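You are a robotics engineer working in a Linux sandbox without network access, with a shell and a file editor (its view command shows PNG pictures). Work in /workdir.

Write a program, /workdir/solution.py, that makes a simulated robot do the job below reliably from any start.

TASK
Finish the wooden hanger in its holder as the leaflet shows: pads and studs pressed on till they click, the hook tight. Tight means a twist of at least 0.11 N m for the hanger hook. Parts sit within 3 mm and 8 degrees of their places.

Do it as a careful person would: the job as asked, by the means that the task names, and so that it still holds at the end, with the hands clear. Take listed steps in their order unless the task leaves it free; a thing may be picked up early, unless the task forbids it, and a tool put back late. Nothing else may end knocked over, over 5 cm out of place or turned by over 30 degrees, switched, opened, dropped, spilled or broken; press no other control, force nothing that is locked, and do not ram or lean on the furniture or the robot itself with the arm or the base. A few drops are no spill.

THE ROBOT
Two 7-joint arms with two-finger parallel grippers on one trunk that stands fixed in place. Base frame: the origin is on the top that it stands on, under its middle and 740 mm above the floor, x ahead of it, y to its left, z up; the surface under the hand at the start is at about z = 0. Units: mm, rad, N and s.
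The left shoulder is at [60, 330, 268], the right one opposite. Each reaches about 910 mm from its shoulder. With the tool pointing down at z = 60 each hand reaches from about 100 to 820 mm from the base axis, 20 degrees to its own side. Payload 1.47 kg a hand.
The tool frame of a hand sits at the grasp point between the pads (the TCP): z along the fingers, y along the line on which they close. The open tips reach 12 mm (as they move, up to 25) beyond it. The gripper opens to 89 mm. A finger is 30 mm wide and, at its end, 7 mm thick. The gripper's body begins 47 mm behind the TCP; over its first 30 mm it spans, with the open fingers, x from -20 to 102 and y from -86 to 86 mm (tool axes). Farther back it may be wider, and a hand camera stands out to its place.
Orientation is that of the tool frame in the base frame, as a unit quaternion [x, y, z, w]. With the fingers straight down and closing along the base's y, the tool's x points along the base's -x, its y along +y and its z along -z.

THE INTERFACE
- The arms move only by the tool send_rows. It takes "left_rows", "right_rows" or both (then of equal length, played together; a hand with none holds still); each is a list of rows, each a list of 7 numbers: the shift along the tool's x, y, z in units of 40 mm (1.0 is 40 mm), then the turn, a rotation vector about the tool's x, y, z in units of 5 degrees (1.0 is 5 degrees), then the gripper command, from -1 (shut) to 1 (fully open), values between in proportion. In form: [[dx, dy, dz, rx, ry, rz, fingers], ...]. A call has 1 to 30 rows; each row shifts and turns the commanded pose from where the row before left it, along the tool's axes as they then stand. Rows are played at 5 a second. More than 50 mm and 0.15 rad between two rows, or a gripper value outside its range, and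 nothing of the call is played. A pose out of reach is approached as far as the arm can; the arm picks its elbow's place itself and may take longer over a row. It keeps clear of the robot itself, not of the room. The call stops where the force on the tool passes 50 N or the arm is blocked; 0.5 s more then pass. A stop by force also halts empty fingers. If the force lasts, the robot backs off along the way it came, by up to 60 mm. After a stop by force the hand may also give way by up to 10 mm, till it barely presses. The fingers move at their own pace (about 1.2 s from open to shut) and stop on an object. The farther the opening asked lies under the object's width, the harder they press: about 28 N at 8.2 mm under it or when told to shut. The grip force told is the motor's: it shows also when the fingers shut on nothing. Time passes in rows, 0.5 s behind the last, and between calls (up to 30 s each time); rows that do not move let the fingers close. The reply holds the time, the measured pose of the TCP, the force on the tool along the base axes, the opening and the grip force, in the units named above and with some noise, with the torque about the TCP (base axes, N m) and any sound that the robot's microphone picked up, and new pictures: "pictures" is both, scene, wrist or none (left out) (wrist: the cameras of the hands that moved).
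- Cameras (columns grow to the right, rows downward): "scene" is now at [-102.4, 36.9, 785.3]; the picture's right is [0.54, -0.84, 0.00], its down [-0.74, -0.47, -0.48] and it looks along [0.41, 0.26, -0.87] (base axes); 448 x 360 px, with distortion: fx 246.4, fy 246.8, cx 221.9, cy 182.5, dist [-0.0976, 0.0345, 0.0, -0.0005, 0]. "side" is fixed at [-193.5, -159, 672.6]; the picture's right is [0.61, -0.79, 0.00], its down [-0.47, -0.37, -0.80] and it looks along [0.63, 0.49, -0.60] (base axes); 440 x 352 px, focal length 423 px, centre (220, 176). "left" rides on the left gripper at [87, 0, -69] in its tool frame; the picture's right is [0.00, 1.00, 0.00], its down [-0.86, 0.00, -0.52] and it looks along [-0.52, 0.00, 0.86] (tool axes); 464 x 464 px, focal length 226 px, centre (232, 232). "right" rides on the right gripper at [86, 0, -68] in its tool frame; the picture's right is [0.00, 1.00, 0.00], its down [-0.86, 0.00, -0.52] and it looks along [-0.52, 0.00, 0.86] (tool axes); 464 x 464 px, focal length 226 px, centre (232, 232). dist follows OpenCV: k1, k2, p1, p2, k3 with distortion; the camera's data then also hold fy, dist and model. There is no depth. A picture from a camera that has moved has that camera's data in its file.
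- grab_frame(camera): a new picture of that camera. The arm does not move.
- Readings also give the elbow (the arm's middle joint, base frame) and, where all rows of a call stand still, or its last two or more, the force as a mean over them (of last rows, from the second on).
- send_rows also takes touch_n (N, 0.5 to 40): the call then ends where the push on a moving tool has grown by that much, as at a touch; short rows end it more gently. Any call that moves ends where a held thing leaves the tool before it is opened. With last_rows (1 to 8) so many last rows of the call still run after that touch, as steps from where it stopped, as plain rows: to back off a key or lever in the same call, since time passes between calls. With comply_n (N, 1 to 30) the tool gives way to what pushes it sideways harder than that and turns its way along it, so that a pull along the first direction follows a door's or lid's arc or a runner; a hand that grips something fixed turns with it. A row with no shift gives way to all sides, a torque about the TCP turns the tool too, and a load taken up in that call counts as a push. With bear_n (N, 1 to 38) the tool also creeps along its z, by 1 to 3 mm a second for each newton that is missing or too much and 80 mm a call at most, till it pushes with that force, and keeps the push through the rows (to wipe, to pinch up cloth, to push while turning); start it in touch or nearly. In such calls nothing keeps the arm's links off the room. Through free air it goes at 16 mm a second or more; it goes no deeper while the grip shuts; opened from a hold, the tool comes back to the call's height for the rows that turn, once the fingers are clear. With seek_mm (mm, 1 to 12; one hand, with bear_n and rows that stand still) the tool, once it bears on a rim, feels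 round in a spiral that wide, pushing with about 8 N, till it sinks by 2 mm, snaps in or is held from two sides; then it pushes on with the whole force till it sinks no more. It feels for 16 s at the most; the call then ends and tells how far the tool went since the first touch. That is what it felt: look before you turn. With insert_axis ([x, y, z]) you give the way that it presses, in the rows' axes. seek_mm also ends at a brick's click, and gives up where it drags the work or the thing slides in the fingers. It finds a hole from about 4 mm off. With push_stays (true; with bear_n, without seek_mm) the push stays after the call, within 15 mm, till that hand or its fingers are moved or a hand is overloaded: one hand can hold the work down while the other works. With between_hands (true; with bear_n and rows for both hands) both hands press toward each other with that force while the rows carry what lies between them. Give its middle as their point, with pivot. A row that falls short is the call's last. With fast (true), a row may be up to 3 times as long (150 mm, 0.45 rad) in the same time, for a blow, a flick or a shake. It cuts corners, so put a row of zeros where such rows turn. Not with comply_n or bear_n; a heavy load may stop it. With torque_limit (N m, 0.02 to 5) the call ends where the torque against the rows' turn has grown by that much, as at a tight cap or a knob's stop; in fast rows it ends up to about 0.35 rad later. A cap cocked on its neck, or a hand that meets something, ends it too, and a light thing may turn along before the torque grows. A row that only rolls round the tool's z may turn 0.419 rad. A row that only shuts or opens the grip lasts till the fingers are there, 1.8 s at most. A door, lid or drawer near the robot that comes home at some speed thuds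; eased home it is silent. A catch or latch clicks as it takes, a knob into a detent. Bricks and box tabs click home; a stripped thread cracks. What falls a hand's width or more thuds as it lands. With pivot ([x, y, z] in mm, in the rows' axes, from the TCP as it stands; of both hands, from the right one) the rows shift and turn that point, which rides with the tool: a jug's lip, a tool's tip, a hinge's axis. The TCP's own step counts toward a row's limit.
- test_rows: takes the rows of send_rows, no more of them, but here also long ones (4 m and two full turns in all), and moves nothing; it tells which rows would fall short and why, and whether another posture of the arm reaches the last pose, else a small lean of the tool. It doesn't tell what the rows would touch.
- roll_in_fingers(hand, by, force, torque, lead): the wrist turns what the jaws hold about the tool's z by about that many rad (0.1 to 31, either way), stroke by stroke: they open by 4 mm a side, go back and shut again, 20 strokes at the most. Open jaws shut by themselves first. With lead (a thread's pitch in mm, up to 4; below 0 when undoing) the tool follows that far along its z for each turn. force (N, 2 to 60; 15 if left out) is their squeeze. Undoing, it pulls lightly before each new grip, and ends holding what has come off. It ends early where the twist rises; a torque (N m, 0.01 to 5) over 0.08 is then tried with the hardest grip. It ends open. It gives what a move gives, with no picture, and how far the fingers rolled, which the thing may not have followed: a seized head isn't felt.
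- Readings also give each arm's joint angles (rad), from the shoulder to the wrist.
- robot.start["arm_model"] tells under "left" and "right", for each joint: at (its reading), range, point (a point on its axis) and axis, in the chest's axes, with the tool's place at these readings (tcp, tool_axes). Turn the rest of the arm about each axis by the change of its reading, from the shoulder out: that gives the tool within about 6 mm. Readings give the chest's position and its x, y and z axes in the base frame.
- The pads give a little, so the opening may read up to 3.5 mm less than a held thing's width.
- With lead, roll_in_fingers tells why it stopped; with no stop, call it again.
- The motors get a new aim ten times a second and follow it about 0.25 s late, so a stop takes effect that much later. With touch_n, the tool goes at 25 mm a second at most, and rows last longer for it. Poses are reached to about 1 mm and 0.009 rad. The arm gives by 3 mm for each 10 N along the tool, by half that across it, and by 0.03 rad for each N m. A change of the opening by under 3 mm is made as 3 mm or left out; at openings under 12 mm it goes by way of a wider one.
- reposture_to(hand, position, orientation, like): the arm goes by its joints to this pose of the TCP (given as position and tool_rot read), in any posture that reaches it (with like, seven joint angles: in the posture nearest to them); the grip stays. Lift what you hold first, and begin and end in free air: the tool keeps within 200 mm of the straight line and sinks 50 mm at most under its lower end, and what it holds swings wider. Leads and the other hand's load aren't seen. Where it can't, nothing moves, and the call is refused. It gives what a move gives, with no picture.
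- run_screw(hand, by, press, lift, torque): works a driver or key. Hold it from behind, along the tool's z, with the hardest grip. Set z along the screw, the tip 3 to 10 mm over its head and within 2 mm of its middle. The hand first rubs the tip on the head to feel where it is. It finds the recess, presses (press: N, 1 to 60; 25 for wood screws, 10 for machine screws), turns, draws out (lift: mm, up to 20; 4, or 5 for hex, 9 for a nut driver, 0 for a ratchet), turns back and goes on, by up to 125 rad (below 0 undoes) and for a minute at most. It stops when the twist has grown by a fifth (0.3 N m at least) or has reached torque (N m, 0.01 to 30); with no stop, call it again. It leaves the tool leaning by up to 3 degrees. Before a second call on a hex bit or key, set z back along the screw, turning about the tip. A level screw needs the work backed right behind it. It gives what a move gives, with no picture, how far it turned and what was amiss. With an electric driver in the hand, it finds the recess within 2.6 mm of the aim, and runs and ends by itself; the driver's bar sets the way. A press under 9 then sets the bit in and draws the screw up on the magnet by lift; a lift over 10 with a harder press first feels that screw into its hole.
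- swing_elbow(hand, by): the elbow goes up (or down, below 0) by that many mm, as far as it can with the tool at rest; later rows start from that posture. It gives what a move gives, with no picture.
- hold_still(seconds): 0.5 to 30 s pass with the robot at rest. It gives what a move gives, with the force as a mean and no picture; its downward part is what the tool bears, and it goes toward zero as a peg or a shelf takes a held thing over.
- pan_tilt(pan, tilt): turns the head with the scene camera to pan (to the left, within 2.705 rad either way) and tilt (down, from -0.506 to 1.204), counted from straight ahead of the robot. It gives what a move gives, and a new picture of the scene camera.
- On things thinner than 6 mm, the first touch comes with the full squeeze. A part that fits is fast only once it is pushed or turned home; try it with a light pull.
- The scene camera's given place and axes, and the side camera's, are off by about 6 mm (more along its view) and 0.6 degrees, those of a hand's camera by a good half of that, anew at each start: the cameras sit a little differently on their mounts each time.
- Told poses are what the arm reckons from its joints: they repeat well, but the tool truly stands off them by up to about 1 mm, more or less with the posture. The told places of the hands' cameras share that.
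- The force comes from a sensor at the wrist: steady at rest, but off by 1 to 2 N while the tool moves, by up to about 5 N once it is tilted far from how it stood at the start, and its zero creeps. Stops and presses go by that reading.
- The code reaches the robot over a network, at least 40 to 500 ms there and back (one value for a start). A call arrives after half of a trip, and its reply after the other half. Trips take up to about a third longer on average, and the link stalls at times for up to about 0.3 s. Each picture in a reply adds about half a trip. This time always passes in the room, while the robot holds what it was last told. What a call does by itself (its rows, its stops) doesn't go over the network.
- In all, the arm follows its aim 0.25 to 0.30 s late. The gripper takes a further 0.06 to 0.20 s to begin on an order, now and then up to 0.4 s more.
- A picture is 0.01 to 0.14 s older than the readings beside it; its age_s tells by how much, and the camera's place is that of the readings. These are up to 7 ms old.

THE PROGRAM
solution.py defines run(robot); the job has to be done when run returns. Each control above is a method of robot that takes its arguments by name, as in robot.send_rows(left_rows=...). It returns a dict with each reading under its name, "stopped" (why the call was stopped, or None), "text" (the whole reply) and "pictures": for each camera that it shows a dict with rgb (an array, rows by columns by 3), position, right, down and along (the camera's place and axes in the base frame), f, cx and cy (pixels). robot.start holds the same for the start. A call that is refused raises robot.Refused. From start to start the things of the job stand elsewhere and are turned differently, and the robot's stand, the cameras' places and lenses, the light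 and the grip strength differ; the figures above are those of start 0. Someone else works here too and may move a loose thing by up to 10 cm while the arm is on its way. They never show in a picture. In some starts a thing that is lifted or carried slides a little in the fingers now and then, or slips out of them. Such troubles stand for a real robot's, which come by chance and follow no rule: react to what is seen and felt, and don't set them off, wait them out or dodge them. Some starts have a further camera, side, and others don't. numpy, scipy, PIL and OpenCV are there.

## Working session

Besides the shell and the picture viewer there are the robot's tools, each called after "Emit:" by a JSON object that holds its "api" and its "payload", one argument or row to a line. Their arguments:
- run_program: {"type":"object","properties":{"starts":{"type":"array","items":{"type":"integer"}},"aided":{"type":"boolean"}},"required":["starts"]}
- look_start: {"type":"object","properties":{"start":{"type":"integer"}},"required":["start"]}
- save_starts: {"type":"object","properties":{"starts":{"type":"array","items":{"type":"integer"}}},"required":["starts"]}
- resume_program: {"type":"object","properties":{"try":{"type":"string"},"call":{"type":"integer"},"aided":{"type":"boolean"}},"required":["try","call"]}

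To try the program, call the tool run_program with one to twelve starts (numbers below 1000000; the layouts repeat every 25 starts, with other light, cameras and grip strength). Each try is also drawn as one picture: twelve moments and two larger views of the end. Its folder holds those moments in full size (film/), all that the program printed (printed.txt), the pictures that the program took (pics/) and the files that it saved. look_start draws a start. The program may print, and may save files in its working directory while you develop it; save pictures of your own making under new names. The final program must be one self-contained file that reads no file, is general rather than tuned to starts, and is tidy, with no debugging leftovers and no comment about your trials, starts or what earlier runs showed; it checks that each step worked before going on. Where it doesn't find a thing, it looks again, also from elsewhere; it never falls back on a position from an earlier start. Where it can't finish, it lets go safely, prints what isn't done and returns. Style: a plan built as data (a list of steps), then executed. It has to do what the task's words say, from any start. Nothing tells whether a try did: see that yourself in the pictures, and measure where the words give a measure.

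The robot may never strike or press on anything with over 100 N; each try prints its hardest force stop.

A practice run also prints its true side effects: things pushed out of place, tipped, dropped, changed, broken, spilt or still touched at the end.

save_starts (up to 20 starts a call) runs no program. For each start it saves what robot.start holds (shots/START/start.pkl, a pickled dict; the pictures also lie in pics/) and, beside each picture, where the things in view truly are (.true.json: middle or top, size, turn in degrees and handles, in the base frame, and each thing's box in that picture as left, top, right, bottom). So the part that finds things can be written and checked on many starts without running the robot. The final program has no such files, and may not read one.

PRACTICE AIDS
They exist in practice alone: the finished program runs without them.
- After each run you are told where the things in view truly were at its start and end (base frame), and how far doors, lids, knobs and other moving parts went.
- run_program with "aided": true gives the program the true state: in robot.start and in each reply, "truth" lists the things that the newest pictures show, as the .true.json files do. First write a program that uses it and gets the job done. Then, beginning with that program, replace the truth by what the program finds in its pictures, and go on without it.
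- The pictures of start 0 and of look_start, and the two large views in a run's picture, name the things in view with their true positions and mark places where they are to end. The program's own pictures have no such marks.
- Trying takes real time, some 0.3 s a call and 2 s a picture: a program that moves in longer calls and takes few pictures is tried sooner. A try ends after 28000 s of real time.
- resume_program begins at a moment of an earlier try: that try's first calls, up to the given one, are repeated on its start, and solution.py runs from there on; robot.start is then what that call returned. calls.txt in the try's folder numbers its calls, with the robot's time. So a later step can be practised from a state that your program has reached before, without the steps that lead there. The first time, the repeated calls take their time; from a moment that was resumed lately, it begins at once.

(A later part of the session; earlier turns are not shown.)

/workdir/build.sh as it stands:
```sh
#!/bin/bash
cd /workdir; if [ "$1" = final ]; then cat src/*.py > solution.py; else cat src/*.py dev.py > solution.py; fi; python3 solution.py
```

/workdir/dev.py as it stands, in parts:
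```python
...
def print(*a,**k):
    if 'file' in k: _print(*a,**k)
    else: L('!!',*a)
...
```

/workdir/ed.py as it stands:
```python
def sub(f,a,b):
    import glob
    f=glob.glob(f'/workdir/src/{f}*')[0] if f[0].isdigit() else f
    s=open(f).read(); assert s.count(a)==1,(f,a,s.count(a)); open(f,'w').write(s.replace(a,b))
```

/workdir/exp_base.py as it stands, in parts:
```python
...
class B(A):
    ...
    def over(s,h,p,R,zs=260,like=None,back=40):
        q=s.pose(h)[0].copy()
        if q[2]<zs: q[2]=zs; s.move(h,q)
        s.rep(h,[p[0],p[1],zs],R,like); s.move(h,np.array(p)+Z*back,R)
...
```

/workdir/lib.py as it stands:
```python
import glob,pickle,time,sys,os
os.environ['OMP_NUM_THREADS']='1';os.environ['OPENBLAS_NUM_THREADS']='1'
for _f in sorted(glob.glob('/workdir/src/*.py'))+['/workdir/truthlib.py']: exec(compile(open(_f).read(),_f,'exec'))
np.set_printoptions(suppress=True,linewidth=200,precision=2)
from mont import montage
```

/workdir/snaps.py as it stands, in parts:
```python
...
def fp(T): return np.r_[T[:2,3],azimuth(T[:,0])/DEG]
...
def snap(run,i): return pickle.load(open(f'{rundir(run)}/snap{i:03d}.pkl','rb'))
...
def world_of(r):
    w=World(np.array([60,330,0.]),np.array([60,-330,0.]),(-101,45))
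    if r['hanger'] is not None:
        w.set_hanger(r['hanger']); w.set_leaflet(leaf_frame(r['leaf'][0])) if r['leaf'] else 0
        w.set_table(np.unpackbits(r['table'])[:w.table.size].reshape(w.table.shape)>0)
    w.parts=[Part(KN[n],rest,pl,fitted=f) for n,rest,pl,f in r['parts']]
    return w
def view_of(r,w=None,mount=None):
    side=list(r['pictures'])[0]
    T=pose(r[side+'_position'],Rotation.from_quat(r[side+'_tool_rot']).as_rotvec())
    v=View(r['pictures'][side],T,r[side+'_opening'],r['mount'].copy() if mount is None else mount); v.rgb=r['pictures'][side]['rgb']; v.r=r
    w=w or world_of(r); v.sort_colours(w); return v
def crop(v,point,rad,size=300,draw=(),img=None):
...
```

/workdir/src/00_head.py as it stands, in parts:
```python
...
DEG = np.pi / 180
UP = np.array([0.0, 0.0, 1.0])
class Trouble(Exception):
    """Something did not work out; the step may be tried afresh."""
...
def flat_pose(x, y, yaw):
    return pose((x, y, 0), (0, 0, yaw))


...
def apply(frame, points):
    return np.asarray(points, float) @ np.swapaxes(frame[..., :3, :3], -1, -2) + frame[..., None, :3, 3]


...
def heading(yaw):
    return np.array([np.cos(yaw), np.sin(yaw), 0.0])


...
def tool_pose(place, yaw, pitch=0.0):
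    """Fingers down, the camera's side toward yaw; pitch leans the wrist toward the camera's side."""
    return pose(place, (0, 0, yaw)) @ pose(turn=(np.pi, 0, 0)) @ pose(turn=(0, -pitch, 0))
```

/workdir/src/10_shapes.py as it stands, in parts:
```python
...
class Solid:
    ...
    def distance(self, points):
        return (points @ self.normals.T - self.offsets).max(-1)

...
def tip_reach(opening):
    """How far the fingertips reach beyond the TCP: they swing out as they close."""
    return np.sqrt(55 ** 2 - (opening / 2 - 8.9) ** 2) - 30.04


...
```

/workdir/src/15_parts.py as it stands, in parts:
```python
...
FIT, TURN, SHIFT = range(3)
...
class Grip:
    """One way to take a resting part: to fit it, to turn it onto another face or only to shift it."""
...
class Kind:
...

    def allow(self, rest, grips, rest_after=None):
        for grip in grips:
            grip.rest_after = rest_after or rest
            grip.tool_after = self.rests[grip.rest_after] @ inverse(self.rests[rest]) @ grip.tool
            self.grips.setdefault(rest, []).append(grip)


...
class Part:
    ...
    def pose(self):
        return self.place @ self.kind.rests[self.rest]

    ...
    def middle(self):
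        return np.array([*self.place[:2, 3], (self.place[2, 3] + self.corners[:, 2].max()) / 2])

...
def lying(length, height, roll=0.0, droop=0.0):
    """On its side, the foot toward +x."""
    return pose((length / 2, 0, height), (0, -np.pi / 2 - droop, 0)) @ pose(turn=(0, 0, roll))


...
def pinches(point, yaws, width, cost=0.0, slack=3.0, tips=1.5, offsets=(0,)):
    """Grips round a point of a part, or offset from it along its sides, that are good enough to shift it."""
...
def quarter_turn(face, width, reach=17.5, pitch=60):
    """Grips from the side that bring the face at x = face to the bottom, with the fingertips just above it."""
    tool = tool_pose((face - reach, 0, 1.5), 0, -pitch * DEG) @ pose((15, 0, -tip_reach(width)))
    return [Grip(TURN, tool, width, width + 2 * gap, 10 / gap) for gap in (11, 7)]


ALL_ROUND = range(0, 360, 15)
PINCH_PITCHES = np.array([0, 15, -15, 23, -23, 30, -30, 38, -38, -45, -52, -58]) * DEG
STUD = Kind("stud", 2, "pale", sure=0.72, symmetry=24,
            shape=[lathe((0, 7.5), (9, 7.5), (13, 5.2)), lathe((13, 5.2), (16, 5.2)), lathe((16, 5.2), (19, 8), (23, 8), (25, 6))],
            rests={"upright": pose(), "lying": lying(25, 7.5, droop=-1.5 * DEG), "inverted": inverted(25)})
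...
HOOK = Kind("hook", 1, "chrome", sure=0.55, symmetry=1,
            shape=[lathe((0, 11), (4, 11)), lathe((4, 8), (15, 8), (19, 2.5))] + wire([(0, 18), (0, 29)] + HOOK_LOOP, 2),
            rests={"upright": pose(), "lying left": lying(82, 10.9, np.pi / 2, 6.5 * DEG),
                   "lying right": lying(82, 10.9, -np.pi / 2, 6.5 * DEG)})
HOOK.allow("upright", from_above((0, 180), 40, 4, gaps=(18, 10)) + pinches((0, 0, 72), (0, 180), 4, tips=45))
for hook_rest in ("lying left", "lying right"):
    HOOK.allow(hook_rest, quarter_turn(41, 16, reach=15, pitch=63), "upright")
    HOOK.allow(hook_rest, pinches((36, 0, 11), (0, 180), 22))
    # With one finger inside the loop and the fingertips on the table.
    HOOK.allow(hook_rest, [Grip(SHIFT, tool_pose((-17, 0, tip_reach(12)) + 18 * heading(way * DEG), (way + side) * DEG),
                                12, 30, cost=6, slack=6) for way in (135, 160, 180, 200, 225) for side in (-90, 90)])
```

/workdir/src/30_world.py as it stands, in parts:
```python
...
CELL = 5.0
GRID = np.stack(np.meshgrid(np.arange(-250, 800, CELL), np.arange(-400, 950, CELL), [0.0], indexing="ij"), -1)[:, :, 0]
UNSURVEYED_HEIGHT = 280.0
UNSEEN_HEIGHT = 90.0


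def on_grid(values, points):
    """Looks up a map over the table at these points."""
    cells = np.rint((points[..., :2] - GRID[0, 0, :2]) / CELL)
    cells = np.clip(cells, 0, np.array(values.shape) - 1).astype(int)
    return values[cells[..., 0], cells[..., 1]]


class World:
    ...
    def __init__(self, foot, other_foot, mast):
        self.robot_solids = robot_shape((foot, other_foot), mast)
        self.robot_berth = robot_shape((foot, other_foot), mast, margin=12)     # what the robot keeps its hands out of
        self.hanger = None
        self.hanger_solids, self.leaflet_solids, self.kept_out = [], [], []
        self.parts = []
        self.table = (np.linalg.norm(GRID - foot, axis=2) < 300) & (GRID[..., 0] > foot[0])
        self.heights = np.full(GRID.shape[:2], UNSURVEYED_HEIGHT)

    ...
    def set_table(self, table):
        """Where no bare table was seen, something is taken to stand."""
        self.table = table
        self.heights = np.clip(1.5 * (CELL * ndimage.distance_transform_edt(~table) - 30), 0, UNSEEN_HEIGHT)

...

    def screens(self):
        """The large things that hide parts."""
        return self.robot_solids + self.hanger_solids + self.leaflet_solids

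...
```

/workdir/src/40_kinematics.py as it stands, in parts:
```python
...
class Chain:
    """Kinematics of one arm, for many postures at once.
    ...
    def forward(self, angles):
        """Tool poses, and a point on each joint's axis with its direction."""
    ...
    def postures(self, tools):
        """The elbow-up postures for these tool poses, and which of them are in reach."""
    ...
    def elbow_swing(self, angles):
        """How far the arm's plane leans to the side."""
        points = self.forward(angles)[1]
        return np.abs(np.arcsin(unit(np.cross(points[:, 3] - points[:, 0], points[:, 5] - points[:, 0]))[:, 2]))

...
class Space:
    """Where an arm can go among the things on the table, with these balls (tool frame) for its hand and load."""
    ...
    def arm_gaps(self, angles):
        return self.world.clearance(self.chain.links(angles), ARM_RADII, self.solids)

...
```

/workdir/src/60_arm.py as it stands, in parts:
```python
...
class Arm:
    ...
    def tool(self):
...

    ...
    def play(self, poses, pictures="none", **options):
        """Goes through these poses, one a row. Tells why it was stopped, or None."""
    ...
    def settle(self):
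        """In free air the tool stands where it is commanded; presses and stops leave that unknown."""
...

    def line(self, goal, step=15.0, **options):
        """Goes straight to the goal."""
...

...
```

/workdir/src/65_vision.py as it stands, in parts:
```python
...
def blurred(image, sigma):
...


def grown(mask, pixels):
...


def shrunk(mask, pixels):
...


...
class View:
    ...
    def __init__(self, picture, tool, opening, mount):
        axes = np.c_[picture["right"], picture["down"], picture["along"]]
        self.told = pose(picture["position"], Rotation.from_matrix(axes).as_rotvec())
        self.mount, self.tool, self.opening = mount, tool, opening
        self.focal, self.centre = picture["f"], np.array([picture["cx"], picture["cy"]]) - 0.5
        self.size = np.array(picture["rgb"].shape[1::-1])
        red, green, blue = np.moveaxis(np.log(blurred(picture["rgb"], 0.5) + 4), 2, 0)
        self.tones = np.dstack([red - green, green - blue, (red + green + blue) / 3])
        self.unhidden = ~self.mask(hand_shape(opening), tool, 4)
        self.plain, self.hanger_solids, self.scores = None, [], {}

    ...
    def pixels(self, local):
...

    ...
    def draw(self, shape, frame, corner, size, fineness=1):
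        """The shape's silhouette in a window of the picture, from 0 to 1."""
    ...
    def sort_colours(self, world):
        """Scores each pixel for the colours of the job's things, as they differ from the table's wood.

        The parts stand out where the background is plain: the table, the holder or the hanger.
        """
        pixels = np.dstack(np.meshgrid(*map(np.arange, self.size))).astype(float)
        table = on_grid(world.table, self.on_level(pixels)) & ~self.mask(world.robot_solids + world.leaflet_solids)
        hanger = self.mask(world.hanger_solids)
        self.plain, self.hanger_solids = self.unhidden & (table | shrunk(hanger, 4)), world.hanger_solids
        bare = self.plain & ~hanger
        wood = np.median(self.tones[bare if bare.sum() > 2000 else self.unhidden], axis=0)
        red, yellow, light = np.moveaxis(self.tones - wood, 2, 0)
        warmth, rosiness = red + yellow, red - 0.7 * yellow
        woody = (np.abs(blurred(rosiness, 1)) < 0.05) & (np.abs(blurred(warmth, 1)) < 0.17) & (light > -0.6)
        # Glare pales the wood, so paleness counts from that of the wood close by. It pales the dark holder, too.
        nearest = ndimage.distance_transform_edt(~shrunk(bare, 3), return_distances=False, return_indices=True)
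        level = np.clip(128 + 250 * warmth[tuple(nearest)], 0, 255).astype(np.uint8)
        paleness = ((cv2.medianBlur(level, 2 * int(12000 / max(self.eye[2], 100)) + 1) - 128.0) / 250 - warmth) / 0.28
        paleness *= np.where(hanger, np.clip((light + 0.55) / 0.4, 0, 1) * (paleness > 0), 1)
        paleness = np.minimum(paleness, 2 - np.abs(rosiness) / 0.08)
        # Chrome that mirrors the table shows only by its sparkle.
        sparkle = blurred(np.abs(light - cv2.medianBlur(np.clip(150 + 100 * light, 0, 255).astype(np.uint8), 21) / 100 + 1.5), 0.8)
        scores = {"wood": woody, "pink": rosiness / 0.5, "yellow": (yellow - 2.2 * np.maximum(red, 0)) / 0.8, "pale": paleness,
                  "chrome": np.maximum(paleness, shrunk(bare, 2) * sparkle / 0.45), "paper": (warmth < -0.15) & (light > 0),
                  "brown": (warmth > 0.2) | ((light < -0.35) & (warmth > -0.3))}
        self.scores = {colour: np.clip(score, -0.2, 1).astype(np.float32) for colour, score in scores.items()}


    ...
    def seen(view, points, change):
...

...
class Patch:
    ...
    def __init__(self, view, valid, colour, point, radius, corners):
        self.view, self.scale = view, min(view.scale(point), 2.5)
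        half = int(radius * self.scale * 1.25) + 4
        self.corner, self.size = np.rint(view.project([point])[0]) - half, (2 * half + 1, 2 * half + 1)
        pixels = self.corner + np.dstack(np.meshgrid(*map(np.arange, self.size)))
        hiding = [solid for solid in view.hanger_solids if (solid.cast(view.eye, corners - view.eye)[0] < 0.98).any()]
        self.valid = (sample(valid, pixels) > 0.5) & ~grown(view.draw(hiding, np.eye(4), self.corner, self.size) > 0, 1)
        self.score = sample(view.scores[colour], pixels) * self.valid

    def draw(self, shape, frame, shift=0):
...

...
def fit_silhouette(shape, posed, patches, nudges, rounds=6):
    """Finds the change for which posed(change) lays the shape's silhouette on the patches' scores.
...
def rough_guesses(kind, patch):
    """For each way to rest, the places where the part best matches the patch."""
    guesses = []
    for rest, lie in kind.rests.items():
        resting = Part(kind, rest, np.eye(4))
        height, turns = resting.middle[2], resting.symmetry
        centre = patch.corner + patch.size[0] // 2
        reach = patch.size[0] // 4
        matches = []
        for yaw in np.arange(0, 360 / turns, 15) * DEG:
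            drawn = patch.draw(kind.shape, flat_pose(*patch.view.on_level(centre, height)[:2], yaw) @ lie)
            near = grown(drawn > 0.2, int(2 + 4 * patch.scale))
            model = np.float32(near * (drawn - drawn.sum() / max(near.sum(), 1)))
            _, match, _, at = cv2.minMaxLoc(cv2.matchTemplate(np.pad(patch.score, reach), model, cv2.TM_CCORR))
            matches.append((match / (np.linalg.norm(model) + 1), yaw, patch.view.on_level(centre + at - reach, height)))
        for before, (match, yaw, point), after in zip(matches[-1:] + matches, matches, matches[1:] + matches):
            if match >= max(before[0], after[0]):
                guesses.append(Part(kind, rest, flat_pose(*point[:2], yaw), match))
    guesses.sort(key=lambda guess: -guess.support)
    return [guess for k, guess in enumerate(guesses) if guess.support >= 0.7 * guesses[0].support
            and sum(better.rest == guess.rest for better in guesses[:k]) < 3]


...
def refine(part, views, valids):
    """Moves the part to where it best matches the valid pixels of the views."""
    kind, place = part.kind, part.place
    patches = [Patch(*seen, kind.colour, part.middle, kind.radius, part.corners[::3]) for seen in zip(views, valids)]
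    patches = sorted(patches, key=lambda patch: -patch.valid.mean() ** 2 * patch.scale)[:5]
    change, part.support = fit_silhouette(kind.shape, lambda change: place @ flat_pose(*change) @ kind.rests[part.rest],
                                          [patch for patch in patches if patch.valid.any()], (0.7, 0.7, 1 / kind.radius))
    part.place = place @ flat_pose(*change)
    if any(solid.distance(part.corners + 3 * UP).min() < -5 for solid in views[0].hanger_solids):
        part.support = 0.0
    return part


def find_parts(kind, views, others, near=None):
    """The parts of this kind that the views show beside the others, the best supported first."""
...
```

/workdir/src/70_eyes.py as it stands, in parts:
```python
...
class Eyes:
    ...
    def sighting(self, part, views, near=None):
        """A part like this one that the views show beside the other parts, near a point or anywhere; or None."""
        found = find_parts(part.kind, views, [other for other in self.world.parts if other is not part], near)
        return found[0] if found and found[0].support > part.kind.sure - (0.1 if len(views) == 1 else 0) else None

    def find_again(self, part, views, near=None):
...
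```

View /workdir/v/a.png

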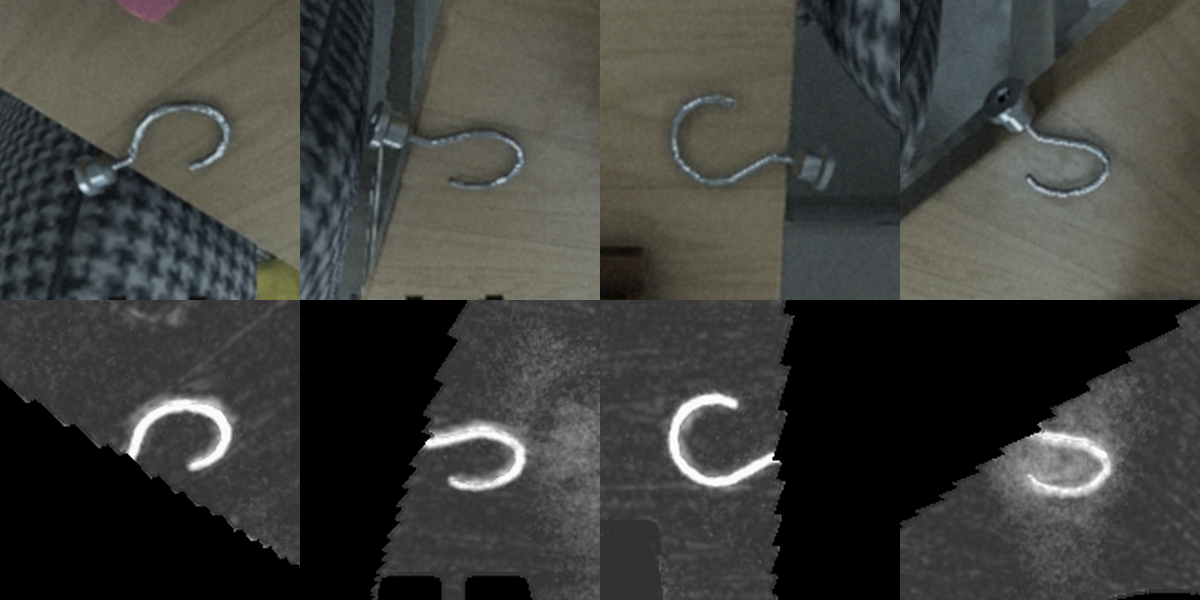

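```bash
cd /workdir && cp -r src src_bak_022 && cat > e1.py <<'E'
from ed import sub
# sofa
sub('30','UNSEEN_HEIGHT = 90.0\n','')
sub('30','np.clip(1.5 * (CELL * ndimage.distance_transform_edt(~table) - 30), 0, UNSEEN_HEIGHT)','np.clip(3 * (CELL * ndimage.distance_transform_edt(~table) - 20), 0, UNSEEN_HEIGHT)')
sub('30','UNSURVEYED_HEIGHT = 280.0','UNSEEN_HEIGHT = 280.0')
sub('30','GRID.shape[:2], UNSURVEYED_HEIGHT','GRID.shape[:2], UNSEEN_HEIGHT')
# overhanging hook
sub('15','''    def allow(self, rest, grips, rest_after=None):''','''    def overhang(self, rest):
        """The solids that have to hang past the table's edge for it to rest that way."""
        return [solid for solid in self.shape if apply(self.rests[rest], solid.corners)[:, 2].min() < -3]

    def on_table(self, rest):
        return [solid for solid in self.shape if solid not in self.overhang(rest)]

    def allow(self, rest, grips, rest_after=None):''')
sub('15','''                   "lying right": lying(82, 10.9, -np.pi / 2, 6.5 * DEG)})''','''                   "lying right": lying(82, 10.9, -np.pi / 2, 6.5 * DEG),
                   "flat left": lying(82, 2, np.pi / 2), "flat right": lying(82, 2, -np.pi / 2)})''')
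sub('15','''for hook_rest in ("lying left", "lying right"):
    HOOK.allow(hook_rest, quarter_turn(41, 16, reach=15, pitch=63), "upright")
    HOOK.allow(hook_rest, pinches((36, 0, 11), (0, 180), 22))
    # With one finger inside the loop and the fingertips on the table.
    HOOK.allow(hook_rest, [Grip(SHIFT, tool_pose((-17, 0, tip_reach(12)) + 18 * heading(way * DEG), (way + side) * DEG),
                                12, 30, cost=6, slack=6) for way in (135, 160, 180, 200, 225) for side in (-90, 90)])
''','''for hook_side in ("left", "right"):
    HOOK.allow(f"lying {hook_side}", quarter_turn(41, 16, reach=15, pitch=63), "upright")
    HOOK.allow(f"lying {hook_side}", pinches((36, 0, 11), (0, 180), 22) + loop_grips())
    HOOK.allow(f"flat {hook_side}", loop_grips(), f"lying {hook_side}")
''')
sub('15','''ALL_ROUND = range(0, 360, 15)''','''def loop_grips():
    """Grips on a lying hook's loop with the fingertips on the table: across it, or with one finger inside it."""
    across = [Grip(SHIFT, tool_pose((-17, 0, tip_reach(48) - 0.3), yaw), 48, 58, cost=5, slack=4) for yaw in (0, np.pi)]
    return across + [Grip(SHIFT, tool_pose((-17, 0, tip_reach(12)) + 18 * heading(way * DEG), (way + side) * DEG),
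                          12, 30, cost=6, slack=6) for way in (135, 160, 180, 200, 225) for side in (-90, 90)]


ALL_ROUND = range(0, 360, 15)''')
sub('65','self.plain, self.hanger_solids, self.scores = None, [], {}','self.world, self.plain, self.scores = None, None, {}')
sub('65','self.plain, self.hanger_solids = self.unhidden & (table | shrunk(hanger, 4)), world.hanger_solids','self.world, self.plain = world, self.unhidden & (table | shrunk(hanger, 4))')
sub('65','for solid in view.hanger_solids if','for solid in view.world.hanger_solids if')
sub('65','''        height, turns = resting.middle[2], resting.symmetry
''','''        shape, height, turns = kind.on_table(rest), resting.middle[2], resting.symmetry
''')
sub('65','drawn = patch.draw(kind.shape, flat_pose(','drawn = patch.draw(shape, flat_pose(')
sub('65','''    guesses.sort(key=lambda guess: -guess.support)
''','''    guesses = sorted(filter(patch.view.world.lets_hang, guesses), key=lambda guess: -guess.support)
''')
sub('65','''    kind, place = part.kind, part.place
''','''    kind, place, lie, world = part.kind, part.place, part.kind.rests[part.rest], views[0].world
''')
sub('65','fit_silhouette(kind.shape, lambda change: place @ flat_pose(*change) @ kind.rests[part.rest],','fit_silhouette(kind.on_table(part.rest), lambda change: place @ flat_pose(*change) @ lie,')
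sub('65','''    if any(solid.distance(part.corners + 3 * UP).min() < -5 for solid in views[0].hanger_solids):''','''    if not world.lets_hang(part) or any(solid.distance(part.corners + 3 * UP).min() < -5 for solid in world.hanger_solids):''')
sub('30','''    def screens(self):''','''    def lets_hang(self, part):
        """Whether the table ends where this part would reach under its top."""
        return not any(on_grid(self.table, apply(part.pose, [solid.middle]))[0] for solid in part.kind.overhang(part.rest))

    def screens(self):''')
# sightings
sub('70','''        """A part like this one that the views show beside the other parts, near a point or anywhere; or None."""
        found = find_parts(part.kind, views, [other for other in self.world.parts if other is not part], near)
        return found[0] if found and found[0].support > part.kind.sure - (0.1 if len(views) == 1 else 0) else None
''','''        """A part like this one that the views show beside the other parts, near a point or round about; or None."""
        found = find_parts(part.kind, views, [other for other in self.world.parts if other is not part], near)
        least = part.kind.sure * (0.9 if len(views) == 1 else 1)
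        return next((seen for seen in found if seen.support > least and np.linalg.norm(seen.middle - part.middle) < 250), None)
''')
E
python3 e1.py && ./build.sh && cat > t2.py <<'E'
from snaps import *
V={}
for i in (54,55,67,69,80,82,60,61,62,63,64,65,66):
    r=snap('022_start10',i); w=world_of(r); V[i]=view_of(r,w)
oth=[p for p in w.parts if p.kind is not HOOK]
for g in ([54],[55],[67],[69],[80],[82],[54,55],[67,69],list(range(60,67))):
    t=time.time(); f=find_parts(HOOK,[V[i] for i in g],oth)
    print(g,[(p.rest,fp(p.place).round(1).tolist(),round(p.support,2),p.doubtful) for p in f[:2]],round(time.time()-t,1))
E
python3 t2.py; python3 plantest.py
```

```text
[54] [('flat right', [100.8, 625.2, 79.9], np.float64(0.72), False), ('lying right', [-210.9, 448.7, -91.9], np.float64(0.43), False)] 0.9
[55] [('flat right', [98.3, 624.5, 91.8], np.float64(0.77), False), ('lying right', [-214.7, 438.5, 30.2], np.float64(0.47), False)] 1.8
[67] [('flat right', [101.5, 625.3, 90.2], np.float64(0.75), False)] 0.4
[69] [('flat right', [99.4, 624.5, 90.3], np.float64(0.73), False), ('lying right', [-214.3, 387.0, 78.2], np.float64(0.47), False)] 1.3
[80] [('flat right', [100.4, 624.6, 91.1], np.float64(0.75), False)] 0.4
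[82] [('flat right', [98.8, 623.9, 90.1], np.float64(0.76), False), ('lying left', [-86.2, 572.6, 49.1], np.float64(0.48), False)] 1.4
[54, 55] [('flat right', [98.4, 624.8, 90.6], np.float64(0.83), False), ('lying right', [-210.9, 448.7, -91.9], np.float64(0.43), False)] 3.2
[67, 69] [('flat right', [100.6, 625.3, 90.3], np.float64(0.78), False), ('lying right', [-214.3, 387.0, 78.2], np.float64(0.47), False)] 1.7
[60, 61, 62, 63, 64, 65, 66] [('flat right', [99.1, 625.0, 91.2], np.float64(0.82), False), ('lying right', [-199.1, 365.7, -92.2], np.float64(0.43), False)] 7.2
0 stud>310,55 T T pad>345,370 hook>310,160 T 4
1 stud>310,55 T stud>310,125 T pad>345,405 hook>275,125 T 4
2 stud(r322y-13p-0w16e0.4)>310,125 T stud>310,90 T hook>310,300 T 5
3 T stud>310,195 T pad>310,230 4
4 stud>345,195 T stud>310,125 T T 3
5 T stud>205,55 T pad>240,90 hook>275,55 T 4
6 stud>205,650 T T hook>310,545 T 4
7 stud(r355y3p-0w28e0.0)>345,125 T T pad>345,335 pad>275,160 hook>345,230 T 6
8 stud>310,20 T stud>275,55 T hook>380,-15 T 4
9 stud>345,195 T stud>275,125 T pad>310,195 pad>310,195 hook>310,160 T 5
10 Rstud(r149y8p-0w28e0.4)>310,230 T stud>240,125 T pad(r120y-116p-58w44e0.1)>345,195 pad>-145,510 T hook>275,125 T 7
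11 T T T 3
12 stud>275,55 T stud>275,55 T pad>240,125 T 4
13 stud>380,125 T stud>310,195 T pad>310,230 pad>275,510 T 5
14 stud(r365y-48p-52w16e0.1)>275,475 T T T 3
15 stud>415,125 T stud>275,160 T pad>415,125 ring>310,125 hook>240,125 T 5
16 stud(r327y-12p-0w16e0.2)>415,125 T stud>380,125 T pad>310,230 pad>170,90 hook(r274y162p-0w22e0.4)>310,125 T 5
17 stud>380,90 T stud>240,90 T pad>275,510 pad>205,90 hook>310,90 T 5
18 stud>310,125 T T pad>275,160 hook>380,90 T 4
19 stud>275,580 T stud>345,160 T pad>275,510 pad>310,230 hook>275,545 T 5
20 T T pad>275,475 pad>205,545 3
21 T stud>275,90 T pad(r229y-164p-0w42e0.2)>275,160 pad>170,90 hook>310,90 T 5
22 stud>380,90 T T pad>275,475 pad>275,160 T 4
23 stud>275,195 T stud>380,125 T pad>275,160 ring>310,160 hook>345,90 T 6
24 T stud>135,580 T pad>205,545 pad>310,265 hook(r303y-142p-0w22e0.1)>345,230 T 5
```

```bash
cd /workdir && cat > e2.py <<'E'
from ed import sub
sub('30','distance_transform_edt(~table) - 20)','distance_transform_edt(~table) - 12)')
sub('60','''        self.clicks = 0                     # how many were heard
''','''        self.clicks = 0                     # how many were heard
        self.guard = {}                     # once the arm has met something unforeseen, it travels by touch
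''')
sub('60','''        for _ in range(3):
            self.line(goal, step)
            self.settle()
            if np.allclose(self.aim, goal):
                return
''','''        for _ in range(3):
            stopped = self.line(goal, step)
            self.settle()
            if np.allclose(self.aim, goal) or "passed its limit" in str(stopped):
                return
''')
sub('60','''                stopped = self.play([*poses, over])
                self.settle()
                if stopped or np.linalg.norm(self.tool[:3, 3] - over[:3, 3]) > 8:
                    raise Trouble(f"the arm did not get there ({stopped})")
''','''                stopped = self.play([*poses, over], **self.guard)
                self.settle()
                if stopped or np.linalg.norm(self.tool[:3, 3] - over[:3, 3]) > 8:
                    self.chain.missed.append(goal)
                    self.back_out(poses)
                    raise Trouble(f"the arm did not get there ({stopped})")
''')
sub('60','''    def raise_elbow(self):''','''    def back_out(self, poses):
        """Goes a few rows back along a way on which the arm got stuck."""
        self.guard = {"touch_n": 12}
        reached = np.linalg.norm((poses - self.tool) * (100, 100, 100, 1), axis=(1, 2)).argmin()
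        for earlier in poses[:reached][:-4:-1]:
            self.line(earlier)

    def raise_elbow(self):''')
E
python3 e2.py && ./build.sh && python3 plantest.py 4 6 9 10 17 18 24 && python3 mc.py 5 60 | tail -5
cat > t3.py <<'E'
from snaps import *
ims=[];ims2=[]
for i in (27,28,29,30,31,32):
    r=snap('022_start9',i); w=world_of(r); v=view_of(r,w)
    t=min([t for t in r['truth'] if 'stud' in t['name']],key=lambda t:np.hypot(t['centre'][0]-241,t['centre'][1]-125)); c=np.array(t['centre'],float)
    oth=[p for p in w.parts if np.linalg.norm(p.middle-c)>20]
    f=find_parts(STUD,[v],oth,c); print(i,t['centre'],t['tilt'],[(p.rest,fp(p.place).round(1).tolist(),round(p.support,2)) for p in f[:2]])
    ims.append(crop(v,c,45,200)); ims2.append(crop(v,c,45,200,img=v.scores['pale']*v.plain-0.25*~v.plain))
from PIL import Image
Image.fromarray(np.vstack([np.hstack(ims),np.hstack(ims2)])).save('v/a.png')
E
python3 t3.py; sed -n '/see \[27\]/,+16p' runs/022_start9/log.txt | cut -c1-150
```

```text
4 stud>345,195 T stud>310,125 T T 3
6 stud>205,650 T T hook>310,545 T 4
9 stud>345,195 T stud>275,125 T pad>310,195 pad>310,195 hook>310,160 T 5
10 Rstud(r149y8p-0w28e0.4)>310,230 T stud>240,125 T pad(r120y-116p-58w44e0.1)>345,195 pad>-145,510 T hook>310,125 T 7
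17 stud>240,90 T stud>240,90 T pad>275,510 pad>205,90 hook>310,90 T 5
18 stud>310,125 T T pad>275,160 hook>380,90 T 4
24 T stud>135,580 T pad>205,545 pad>310,265 hook(r303y-142p-0w22e0.1)>345,230 T 5
9 5 hook lying right [103. 553.  82.] hanger [-160. -238.  168.] r 228
{'size ring': 30, 'hook': 12, 'stud': 60, 'pad': 24}
27 [241.0, 125.0, 13.0] 0 []
28 [241.0, 125.0, 13.0] 0 [('upright', [238.9, 125.4, -6.3], np.float64(0.85))]
29 [241.0, 125.0, 13.0] 0 []
30 [241.0, 125.0, 13.0] 0 []
31 [241.0, 125.0, 13.0] 0 [('upright', [239.2, 125.3, 3.3], np.float64(0.85))]
32 [241.0, 125.0, 13.0] 0 []
 see [27] False blind ([241.0, 125.0, 13.0], 53.0, 0)
 see [29] False blind ([241.0, 125.0, 13.0], 53.0, 0)
 see [29] True stud upright [240.3 127.5  -0.3] 0.8  ([241.0, 125.0, 13.0], 53.0, 0)
 see [30] False blind ([241.0, 125.0, 13.0], 53.0, 0)
 see [32] False blind ([241.0, 125.0, 13.0], 53.0, 0)
 see [32] False stud upright [240.3 127.5  -0.3] 0.8  ([241.0, 125.0, 13.0], 53.0, 0)
 see [33] True stud inverted [240.  123.9   0.6] 0.82 ? ([241.0, 125.0, 13.0], 53.0, 0)
 see [34] False blind ([241.0, 125.0, 13.0], 53.0, 0)
 see [35, 36] True stud upright [239.2 125.2   3.3] 0.89  ([241.0, 125.0, 13.0], 53.0, 0)
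t=397.6 left FIT stud r272b-49z30y-8p-0 w 16 36 -> r294b2z108y-89p-0 [353.6 340.2 -26.8]
 see [35, 36, 37] True stud upright [239.7 125.3   1.3] 0.91  ([241.0, 125.0, 13.0], 53.0, 0)
  held 38 [353.4 339.8 163. ] 15.6 ([354.0, 340.0, 146.0], 24.0, 0)
    touc2.5 [0.6 0.9 8.2] F [0.1 0.2 0.2] o 15.6  
    bear8 seek4 [0.2 0.2 0.9] F [0.1 0.2 1.3] o 15.6   it sank and bea
    top 1.5
    touc34.5 [353.7 340.  127.3] F [-0.6  1.1 18.5] o 0.0 snap 
 see [39, 40] True pad upright [226.7 330.    7. ] 0.9  ([227.0, 328.0, 15.0], 7.0, 0)
```

View /workdir/v/a.png

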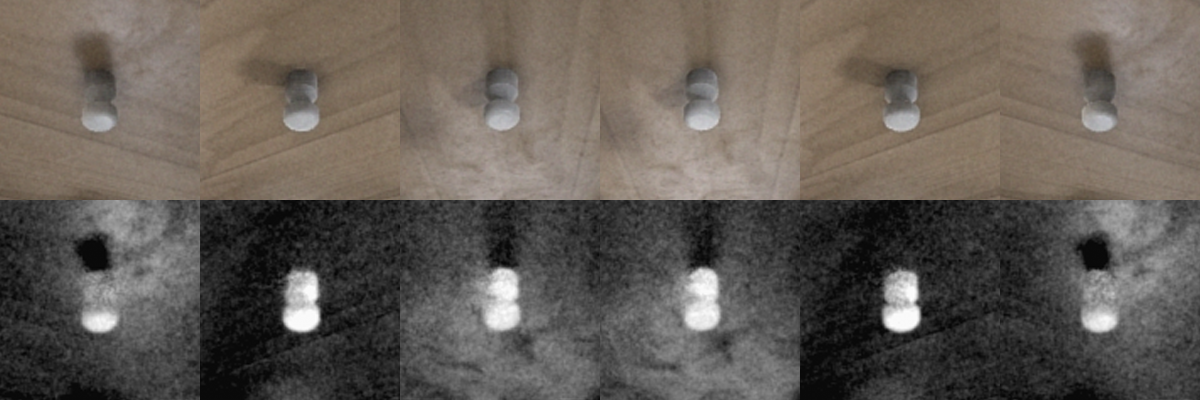

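```bash
cd /workdir && cat > e3.py <<'E'
from ed import sub
sub('65','''    """The area, the centre and the extent of each blob of this colour, in pixels."""
    coloured = grown(valid & (blurred(view.scores[colour] * valid, 0.7) > 0.25), 1)
    _, _, stats, centres = cv2.connectedComponentsWithStats(coloured.astype(np.uint8))
    return zip(stats[1:, 4], centres[1:], stats[1:, 2:4].max(1))
''','''    """The area, the centre and the extent of each blob of this colour, in pixels. The higher level stands out of glare."""
    for level in (0.25, 0.65):
        coloured = grown(valid & (blurred(view.scores[colour] * valid, 0.7) > level), 1)
        _, _, stats, centres = cv2.connectedComponentsWithStats(coloured.astype(np.uint8))
        yield from zip(stats[1:, 4], centres[1:], stats[1:, 2:4].max(1))
''')
E
python3 e3.py && ./build.sh && python3 t3.py; python3 t2.py | sed 's/np.float64//g'
```

```text
27 [241.0, 125.0, 13.0] 0 [('upright', [238.2, 122.9, -3.4], np.float64(0.63))]
28 [241.0, 125.0, 13.0] 0 [('upright', [238.9, 125.4, -6.3], np.float64(0.85))]
29 [241.0, 125.0, 13.0] 0 [('upright', [240.3, 126.4, 0.3], np.float64(0.8))]
30 [241.0, 125.0, 13.0] 0 [('upright', [240.2, 126.4, -2.7], np.float64(0.81))]
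31 [241.0, 125.0, 13.0] 0 [('upright', [239.2, 125.3, 3.3], np.float64(0.85))]
32 [241.0, 125.0, 13.0] 0 [('upright', [238.4, 123.3, -0.2], np.float64(0.66))]
[54] [('flat right', [100.8, 625.2, 79.9], (0.72), False), ('lying right', [-210.9, 448.7, -91.9], (0.43), False)] 1.6
[55] [('flat right', [98.3, 624.5, 91.8], (0.77), False), ('lying right', [-214.7, 438.5, 30.2], (0.47), False)] 2.0
[67] [('flat right', [101.5, 625.3, 90.2], (0.75), False)] 0.7
[69] [('flat right', [99.4, 624.5, 90.3], (0.73), False), ('lying right', [-214.3, 387.0, 78.2], (0.47), False)] 1.9
[80] [('flat right', [100.4, 624.6, 91.1], (0.75), False)] 0.7
[82] [('flat right', [98.8, 623.9, 90.1], (0.76), False), ('lying left', [-86.8, 572.4, 48.9], (0.48), False)] 2.8
[54, 55] [('flat right', [98.4, 624.8, 90.6], (0.83), False), ('lying right', [-210.9, 448.7, -91.9], (0.43), False)] 3.4
[67, 69] [('flat right', [100.6, 625.3, 90.3], (0.78), False), ('lying right', [-214.3, 387.0, 78.2], (0.47), False)] 2.0
[60, 61, 62, 63, 64, 65, 66] [('flat right', [99.1, 625.0, 91.2], (0.82), False), ('lying right', [-199.1, 365.7, -92.2], (0.43), False)] 9.0
```

Emit:
{"api": "run_program", "payload": {
  "starts": [10],
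  "aided": true
}}

```text
start 10: the program ran to its end; ended at 388 s after 208 calls; force stops 0; side effects: none; picture: runs/023_start10/film.png
truly, at the start (base frame, mm): size ring middle [35.0, 553.0, 8.0], turned -137.0 degrees; shoulder pad middle [5.0, 470.0, 15.0], turned -92.0 degrees; strap stud middle [219.0, 350.0, 8.0], turned 42.0 degrees; shoulder pad middle [150.0, 399.0, 15.0], turned -57.0 degrees; strap stud middle [219.0, 202.0, 8.0], turned -154.0 degrees; hanger hook middle [100.0, 625.0, 2.0], turned 1.0 degrees; small blue t-shirt middle [388.0, -74.0, 24.0], its own corners (two of the hem, then the upper outer ends) [[365.0, -57.0, 2.0], [314.0, -25.0, 3.0], [331.0, -11.0, 4.0], [453.0, -103.0, 1.0]], the middle of its top edge [364.0, 43.0, 2.0], 26% lying open; small wooden hanger middle [245.0, 435.0, 75.0], turned -76.0 degrees
truly, at the end (base frame, mm): size ring middle [35.0, 553.0, 8.0], turned -137.0 degrees; shoulder pad middle [5.0, 470.0, 15.0], turned -92.0 degrees; strap stud middle [240.0, 125.0, 13.0], turned -66.0 degrees; shoulder pad middle [150.0, 399.0, 15.0], turned -57.0 degrees; strap stud middle [219.0, 202.0, 8.0], turned -154.0 degrees; hanger hook middle [100.0, 625.0, 2.0], turned 1.0 degrees; small blue t-shirt middle [388.0, -74.0, 24.0], its own corners (two of the hem, then the upper outer ends) [[365.0, -57.0, 2.0], [314.0, -25.0, 3.0], [331.0, -11.0, 4.0], [453.0, -103.0, 1.0]], the middle of its top edge [364.0, 43.0, 2.0], 26% lying open; folded orange t-shirt middle [447.0, -412.0, 30.0], turned -74.0 degrees; small wooden hanger middle [245.0, 435.0, 75.0], turned -76.0 degrees; folded white t-shirt middle [455.0, -417.0, 10.0], turned -77.0 degrees; cedar block middle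 [303.0, -670.0, 9.0], turned -84.0 degrees; hanger leaflet middle [452.0, 466.0, 133.0], turned -75.0 degrees; wool soap middle [197.0, -698.0, 10.0], turned -70.0 degrees
```

```bash
cd /workdir && cut -c1-210 runs/023_start10/log.txt | head -60
```

```text
parts [0, 1, 2, 3, 4, 5, 6, 7, 8, 9, 10] pad upright [150. 399. 123.] 0.94; pad upright [  8. 469.  91.] 0.92; size ring lying [ 36. 552.  29.] 0.84; stud lying [218. 349. 123.] 0.91; stud lying [ 219.  201. -1
hanger [244.6 435.1 -75.5] [([245.0, 435.0, 75.0], -76.0)] mount [-3.  -3.7  0.3] [0.22, -0.11, 0.3]
 see [11, 12] True stud lying [217.8 350.5 124.3] 0.88  ([219.0, 350.0, 8.0], 42.0, 88)
t=7.9 right SHIFT stud r694b78z26y-63p-0 w 28 46 -> r610b67z26y-72p0 [310. 230. 105.]
  reposture right True r300b78z400y-63p-0
    touc2.5 [300.2 231.2  26.1] F [-0.4 -0.1  1. ] o 27.2  
 see [13, 14] True stud lying [310.3 230.  107.7] 0.91  ([311.0, 230.0, 8.0], 24.0, 87)
t=213.2 left TURN stud r282b-25z27y132p-60 w 16 38 -> r308b-22z32y112p29 [345. 195.  90.]
!! press on the left stud: the stud does not lie as it seemed to
 see [16] False blind ([254.0, 236.0, 8.0], 32.0, 87)
 see [17] False blind ([254.0, 236.0, 8.0], 32.0, 87)
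 see [17] True stud lying [252.5 236.2 -51.9] 0.83 ? ([254.0, 236.0, 8.0], 32.0, 87)
 see [18, 19] True stud lying [253.1 236.1 -55. ] 0.88  ([254.0, 236.0, 8.0], 32.0, 87)
t=245.5 left SHIFT stud r218b-26z30y-29p38 w 16 34 -> r252b-56z30y-79p38 [ 205.  125. -135.]
 see [18, 19, 20] True stud lying [253.2 236.3 -55.4] 0.89  ([254.0, 236.0, 8.0], 32.0, 87)
 see [21, 22] True stud lying [ 204.7  123.8 -134.6] 0.91  ([205.0, 123.0, 8.0], -46.0, 87)
t=284.1 left TURN stud r249b-51z27y-84p-60 w 16 30 -> r274b-53z32y-82p29 [ 240.  125. -135.]
 see [21, 22, 23] True stud lying [ 204.6  123.7 -134.8] 0.92  ([205.0, 123.0, 8.0], -46.0, 87)
!! press on the left stud: found no place to look from
!! press on the left stud: found no place to look from
!! press on the left stud: found no place to look from
!! press on the left stud: found no place to look from
!! press on the left stud: found no place to look from
!! press on the left stud: found no place to look from
!! press on the left stud: found no place to look from
!! press on the left stud: found no place to look from
!! press on the left stud: found no place to look from
!! press on the left stud: found no place to look from
!! press on the left stud: found no place to look from
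!! press on the left stud: found no place to look from
!! Stopped: could not press on the left stud
!! While clearing the hands: no clear way for the arm
!! Not done: press on the left stud; press on the right stud; press on the left pad; press on the right pad; slip the size ring over the post; screw the hook tight
cpu 118
```

```bash
cd /workdir && ls runs/023_start10 | grep -v snap; sed -n '150,208p' runs/023_start10/calls.txt | cut -c1-110 | awk '{print}' | head -70 | cut -d' ' -f1-12 | tr '\n' ';' | cut -c1-2500
```

```text
calls.txt
film
film.png
log.txt
pics
printed.txt
solution.py
150 307.5 s send_rows;151 308.6 s send_rows;152 311.6 s send_rows;153 314.3 s send_rows;154 315.3 s send_rows;155 316.9 s send_rows;156 319.0 s send_rows;157 320.3 s swing_elbow;158 321.6 s swing_elbow;159 322.9 s swing_elbow;160 324.3 s swing_elbow;161 325.7 s swing_elbow;162 327.1 s swing_elbow;163 328.4 s swing_elbow;164 329.7 s swing_elbow;165 331.2 s swing_elbow;166 332.5 s swing_elbow;167 333.8 s swing_elbow;168 335.0 s swing_elbow;169 336.4 s swing_elbow;170 337.7 s swing_elbow;171 339.0 s swing_elbow;172 340.4 s swing_elbow;173 341.8 s swing_elbow;174 343.1 s swing_elbow;175 344.4 s swing_elbow;176 345.7 s swing_elbow;177 347.2 s swing_elbow;178 348.5 s swing_elbow;179 349.8 s swing_elbow;180 351.1 s swing_elbow;181 352.6 s swing_elbow;182 353.9 s swing_elbow;183 355.2 s swing_elbow;184 356.5 s swing_elbow;185 358.0 s swing_elbow;186 359.3 s swing_elbow;187 360.6 s swing_elbow;188 362.0 s swing_elbow;189 363.5 s swing_elbow;190 364.8 s swing_elbow;191 366.2 s swing_elbow;192 367.5 s swing_elbow;193 369.1 s swing_elbow;194 370.4 s swing_elbow;195 371.7 s swing_elbow;196 373.1 s swing_elbow;197 374.5 s swing_elbow;198 375.8 s swing_elbow;199 377.2 s swing_elbow;200 378.5 s swing_elbow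;201 380.0 s swing_elbow;202 381.4 s swing_elbow;203 382.8 s swing_elbow;204 384.1 s swing_elbow;205 385.8 s swing_elbow;206 385.9 s test_rows;207 386.9 s send_rows;208 388.0 s swing_elbow;
```

```bash
cd /workdir && cat > solution.py <<'E'
import pickle
def run(robot):
    pickle.dump(dict(robot.start),open('st.pkl','wb'))
    r=robot.swing_elbow(hand='left',by=30.0); print(r['text'][:600]); pickle.dump(r,open('st2.pkl','wb'))
E
```

```text
(no output)
```

Emit:
{"api": "resume_program", "payload": {
  "try": "023_start10",
  "call": 156
}}

```text
start 10: the program ran to its end; ended at 320 s after 1 calls; force stops 0; side effects: none; picture: runs/024_start10/film.png
truly, at the start (base frame, mm): size ring middle [35.0, 553.0, 8.0], turned -137.0 degrees; shoulder pad middle [5.0, 470.0, 15.0], turned -92.0 degrees; strap stud middle [219.0, 350.0, 8.0], turned 42.0 degrees; shoulder pad middle [150.0, 399.0, 15.0], turned -57.0 degrees; strap stud middle [219.0, 202.0, 8.0], turned -154.0 degrees; hanger hook middle [100.0, 625.0, 2.0], turned 1.0 degrees; small blue t-shirt middle [388.0, -74.0, 24.0], its own corners (two of the hem, then the upper outer ends) [[365.0, -57.0, 2.0], [314.0, -25.0, 3.0], [331.0, -11.0, 4.0], [453.0, -103.0, 1.0]], the middle of its top edge [364.0, 43.0, 2.0], 26% lying open; small wooden hanger middle [245.0, 435.0, 75.0], turned -76.0 degrees
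truly, at the end (base frame, mm): size ring middle [35.0, 553.0, 8.0], turned -137.0 degrees; shoulder pad middle [5.0, 470.0, 15.0], turned -92.0 degrees; strap stud middle [240.0, 125.0, 13.0], turned -66.0 degrees; shoulder pad middle [150.0, 399.0, 15.0], turned -57.0 degrees; strap stud middle [219.0, 202.0, 8.0], turned -154.0 degrees; hanger hook middle [100.0, 625.0, 2.0], turned 1.0 degrees; small blue t-shirt middle [388.0, -74.0, 24.0], its own corners (two of the hem, then the upper outer ends) [[365.0, -57.0, 2.0], [314.0, -25.0, 3.0], [331.0, -11.0, 4.0], [453.0, -103.0, 1.0]], the middle of its top edge [364.0, 43.0, 2.0], 26% lying open; folded orange t-shirt middle [447.0, -412.0, 30.0], turned -74.0 degrees; small wooden hanger middle [245.0, 435.0, 75.0], turned -76.0 degrees; folded white t-shirt middle [455.0, -417.0, 10.0], turned -77.0 degrees; cedar block middle [303.0, -670.0, 9.0], turned -84.0 degrees; hanger leaflet middle [452.0, 466.0, 133.0], turned -75.0 degrees; wool soap middle [197.0, -698.0, 10.0], turned -70.0 degrees
time_s: 320.0
left_position: [227.3, 112.1, 87.2]
left_tool_rot: [-0.371, 0.895, 0.095, 0.228]
left_wrist_force: [-0.8, 0.0, 0.8]
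left_ft_torque: [-0.02, -0.06, -0.03]
left_opening: 36.0
left_grasp_force: 0.0
left_joint angles: [3.039, 1.344, -1.653, 2.707, 0.92, 1.21, -1.89]
left_elbow: [-218.0, 248.9, 338.0]
right_position: [342.2, -431.9, 329.7]
right_tool_rot: [0.707, 0.707, 0.001, 0.001]
right_wrist_force: [-0.1, 0.1, 0.6]
right_ft_torque: [-0.02, -0.02, 0.02]
right_opening: 48.0
right_grasp_force: 0.0
right_joint angles: [0.51, -0.777, -0.567, 2.274, -0.387, 1.56, -1.482]
right_elbow: [-
```

```bash
cd /workdir && ./build.sh && cat > t4.py <<'E'
from snaps import *
st=pickle.load(open('runs/024_start10/st.pkl','rb')); s2=pickle.load(open('runs/024_start10/st2.pkl','rb'))
print(st['left_joint angles'],st['left_elbow']); print(s2['text'][-330:])
s0=pickle.load(open('shots/10/start.pkl','rb')); c=Chain(s0['arm_model']['left'],pose(s0['chest position']))
print(c.low,c.high)
r=snap('023_start10',23); w=world_of(r)
for i in range(11,24): q=snap('023_start10',i); print(i,q['left_joint angles'],q['left_elbow'])
T=pose(st['left_position'],Rotation.from_quat(st['left_tool_rot']).as_rotvec()); q=np.array(st['left_joint angles'])
a,ok=c.postures(T[None]); print('ideal',a.round(2).tolist(),c.forward(a)[1][0,3],c.elbow_swing(a)/DEG,c.elbow_swing(q[None])/DEG)
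sp=Space(c,w); print('gaps',sp.arm_gaps(q[None]),sp.arm_gaps(a))
from PIL import Image
Image.fromarray(np.uint8(np.where(w.table,255,200-w.heights*0.7))[::-1,::-1]).resize((810,630),0).save('v/a.png')
E
python3 t4.py
```

```text
[3.026, 1.461, -1.649, 2.697, 0.99, 1.3, -1.948] [-223.3, 244.2, 304.0]
, 0.1, 0.6]
right_ft_torque: [-0.02, -0.02, 0.02]
right_opening: 48.0
right_grasp_force: 0.0
right_joint angles: [0.51, -0.777, -0.567, 2.274, -0.387, 1.56, -1.482]
right_elbow: [-78.1, -439.0, 508.1]
chest position: [0.1, -0.1, 268.1]
chest axes: [[1.0, 0.0, 0.0], [0.0, 1.0, 0.0], [0.0, 0.0, 1.0]]
head pan, tilt: [0.963, 0.934]
[-3.05 -2.02 -3.05 -0.05 -3.05 -1.66 -3.05] [3.05 2.06 3.05 3.16 3.05 3.11 3.05]
11 [-0.372, -0.789, 0.494, 2.845, 0.215, 1.26, 2.484] [-94.0, 242.9, 507.0]
12 [1.0, -0.518, -0.483, 2.735, -0.445, 1.403, -0.216] [23.9, 431.0, 545.9]
13 [0.401, -0.6, -0.452, 2.983, 0.021, 0.702, -1.569] [-47.2, 399.8, 536.9]
14 [0.503, -0.387, 0.34, 2.838, -0.489, 0.888, -0.937] [-5.0, 346.0, 558.0]
15 [0.265, 0.471, 0.546, 2.15, -0.552, 1.663, 3.051] [219.7, 257.9, 509.0]
16 [0.284, -0.567, -0.063, 2.955, 0.33, 0.719, 1.555] [-48.0, 364.9, 543.1]
17 [0.545, 0.049, -0.209, 2.358, 0.052, 1.26, 0.044] [121.9, 305.1, 558.1]
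18 [0.559, -0.129, -0.182, 2.56, 0.044, 1.23, 0.098] [77.2, 331.1, 565.0]
19 [0.75, -0.225, 0.024, 2.665, -0.272, 1.176, -0.37] [48.9, 339.0, 564.9]
20 [0.674, -0.044, -0.021, 2.576, -0.199, 1.255, -0.183] [92.0, 306.0, 562.9]
21 [1.133, -0.288, 0.262, 2.74, -0.417, 1.031, -0.7] [32.9, 356.0, 563.0]
22 [0.93, -0.021, 0.152, 2.443, -0.122, 1.236, -0.159] [81.1, 289.1, 561.9]
23 [1.761, -0.658, -1.703, 2.763, 0.246, 0.937, -2.304] [146.0, 502.0, 495.9]
ideal [[0.81, -0.26, 0.42, 2.77, -0.45, 0.88, -0.81]] [ 24.79 335.59 563.64] [6.02] [82.28]
gaps [10.] [10.]
```

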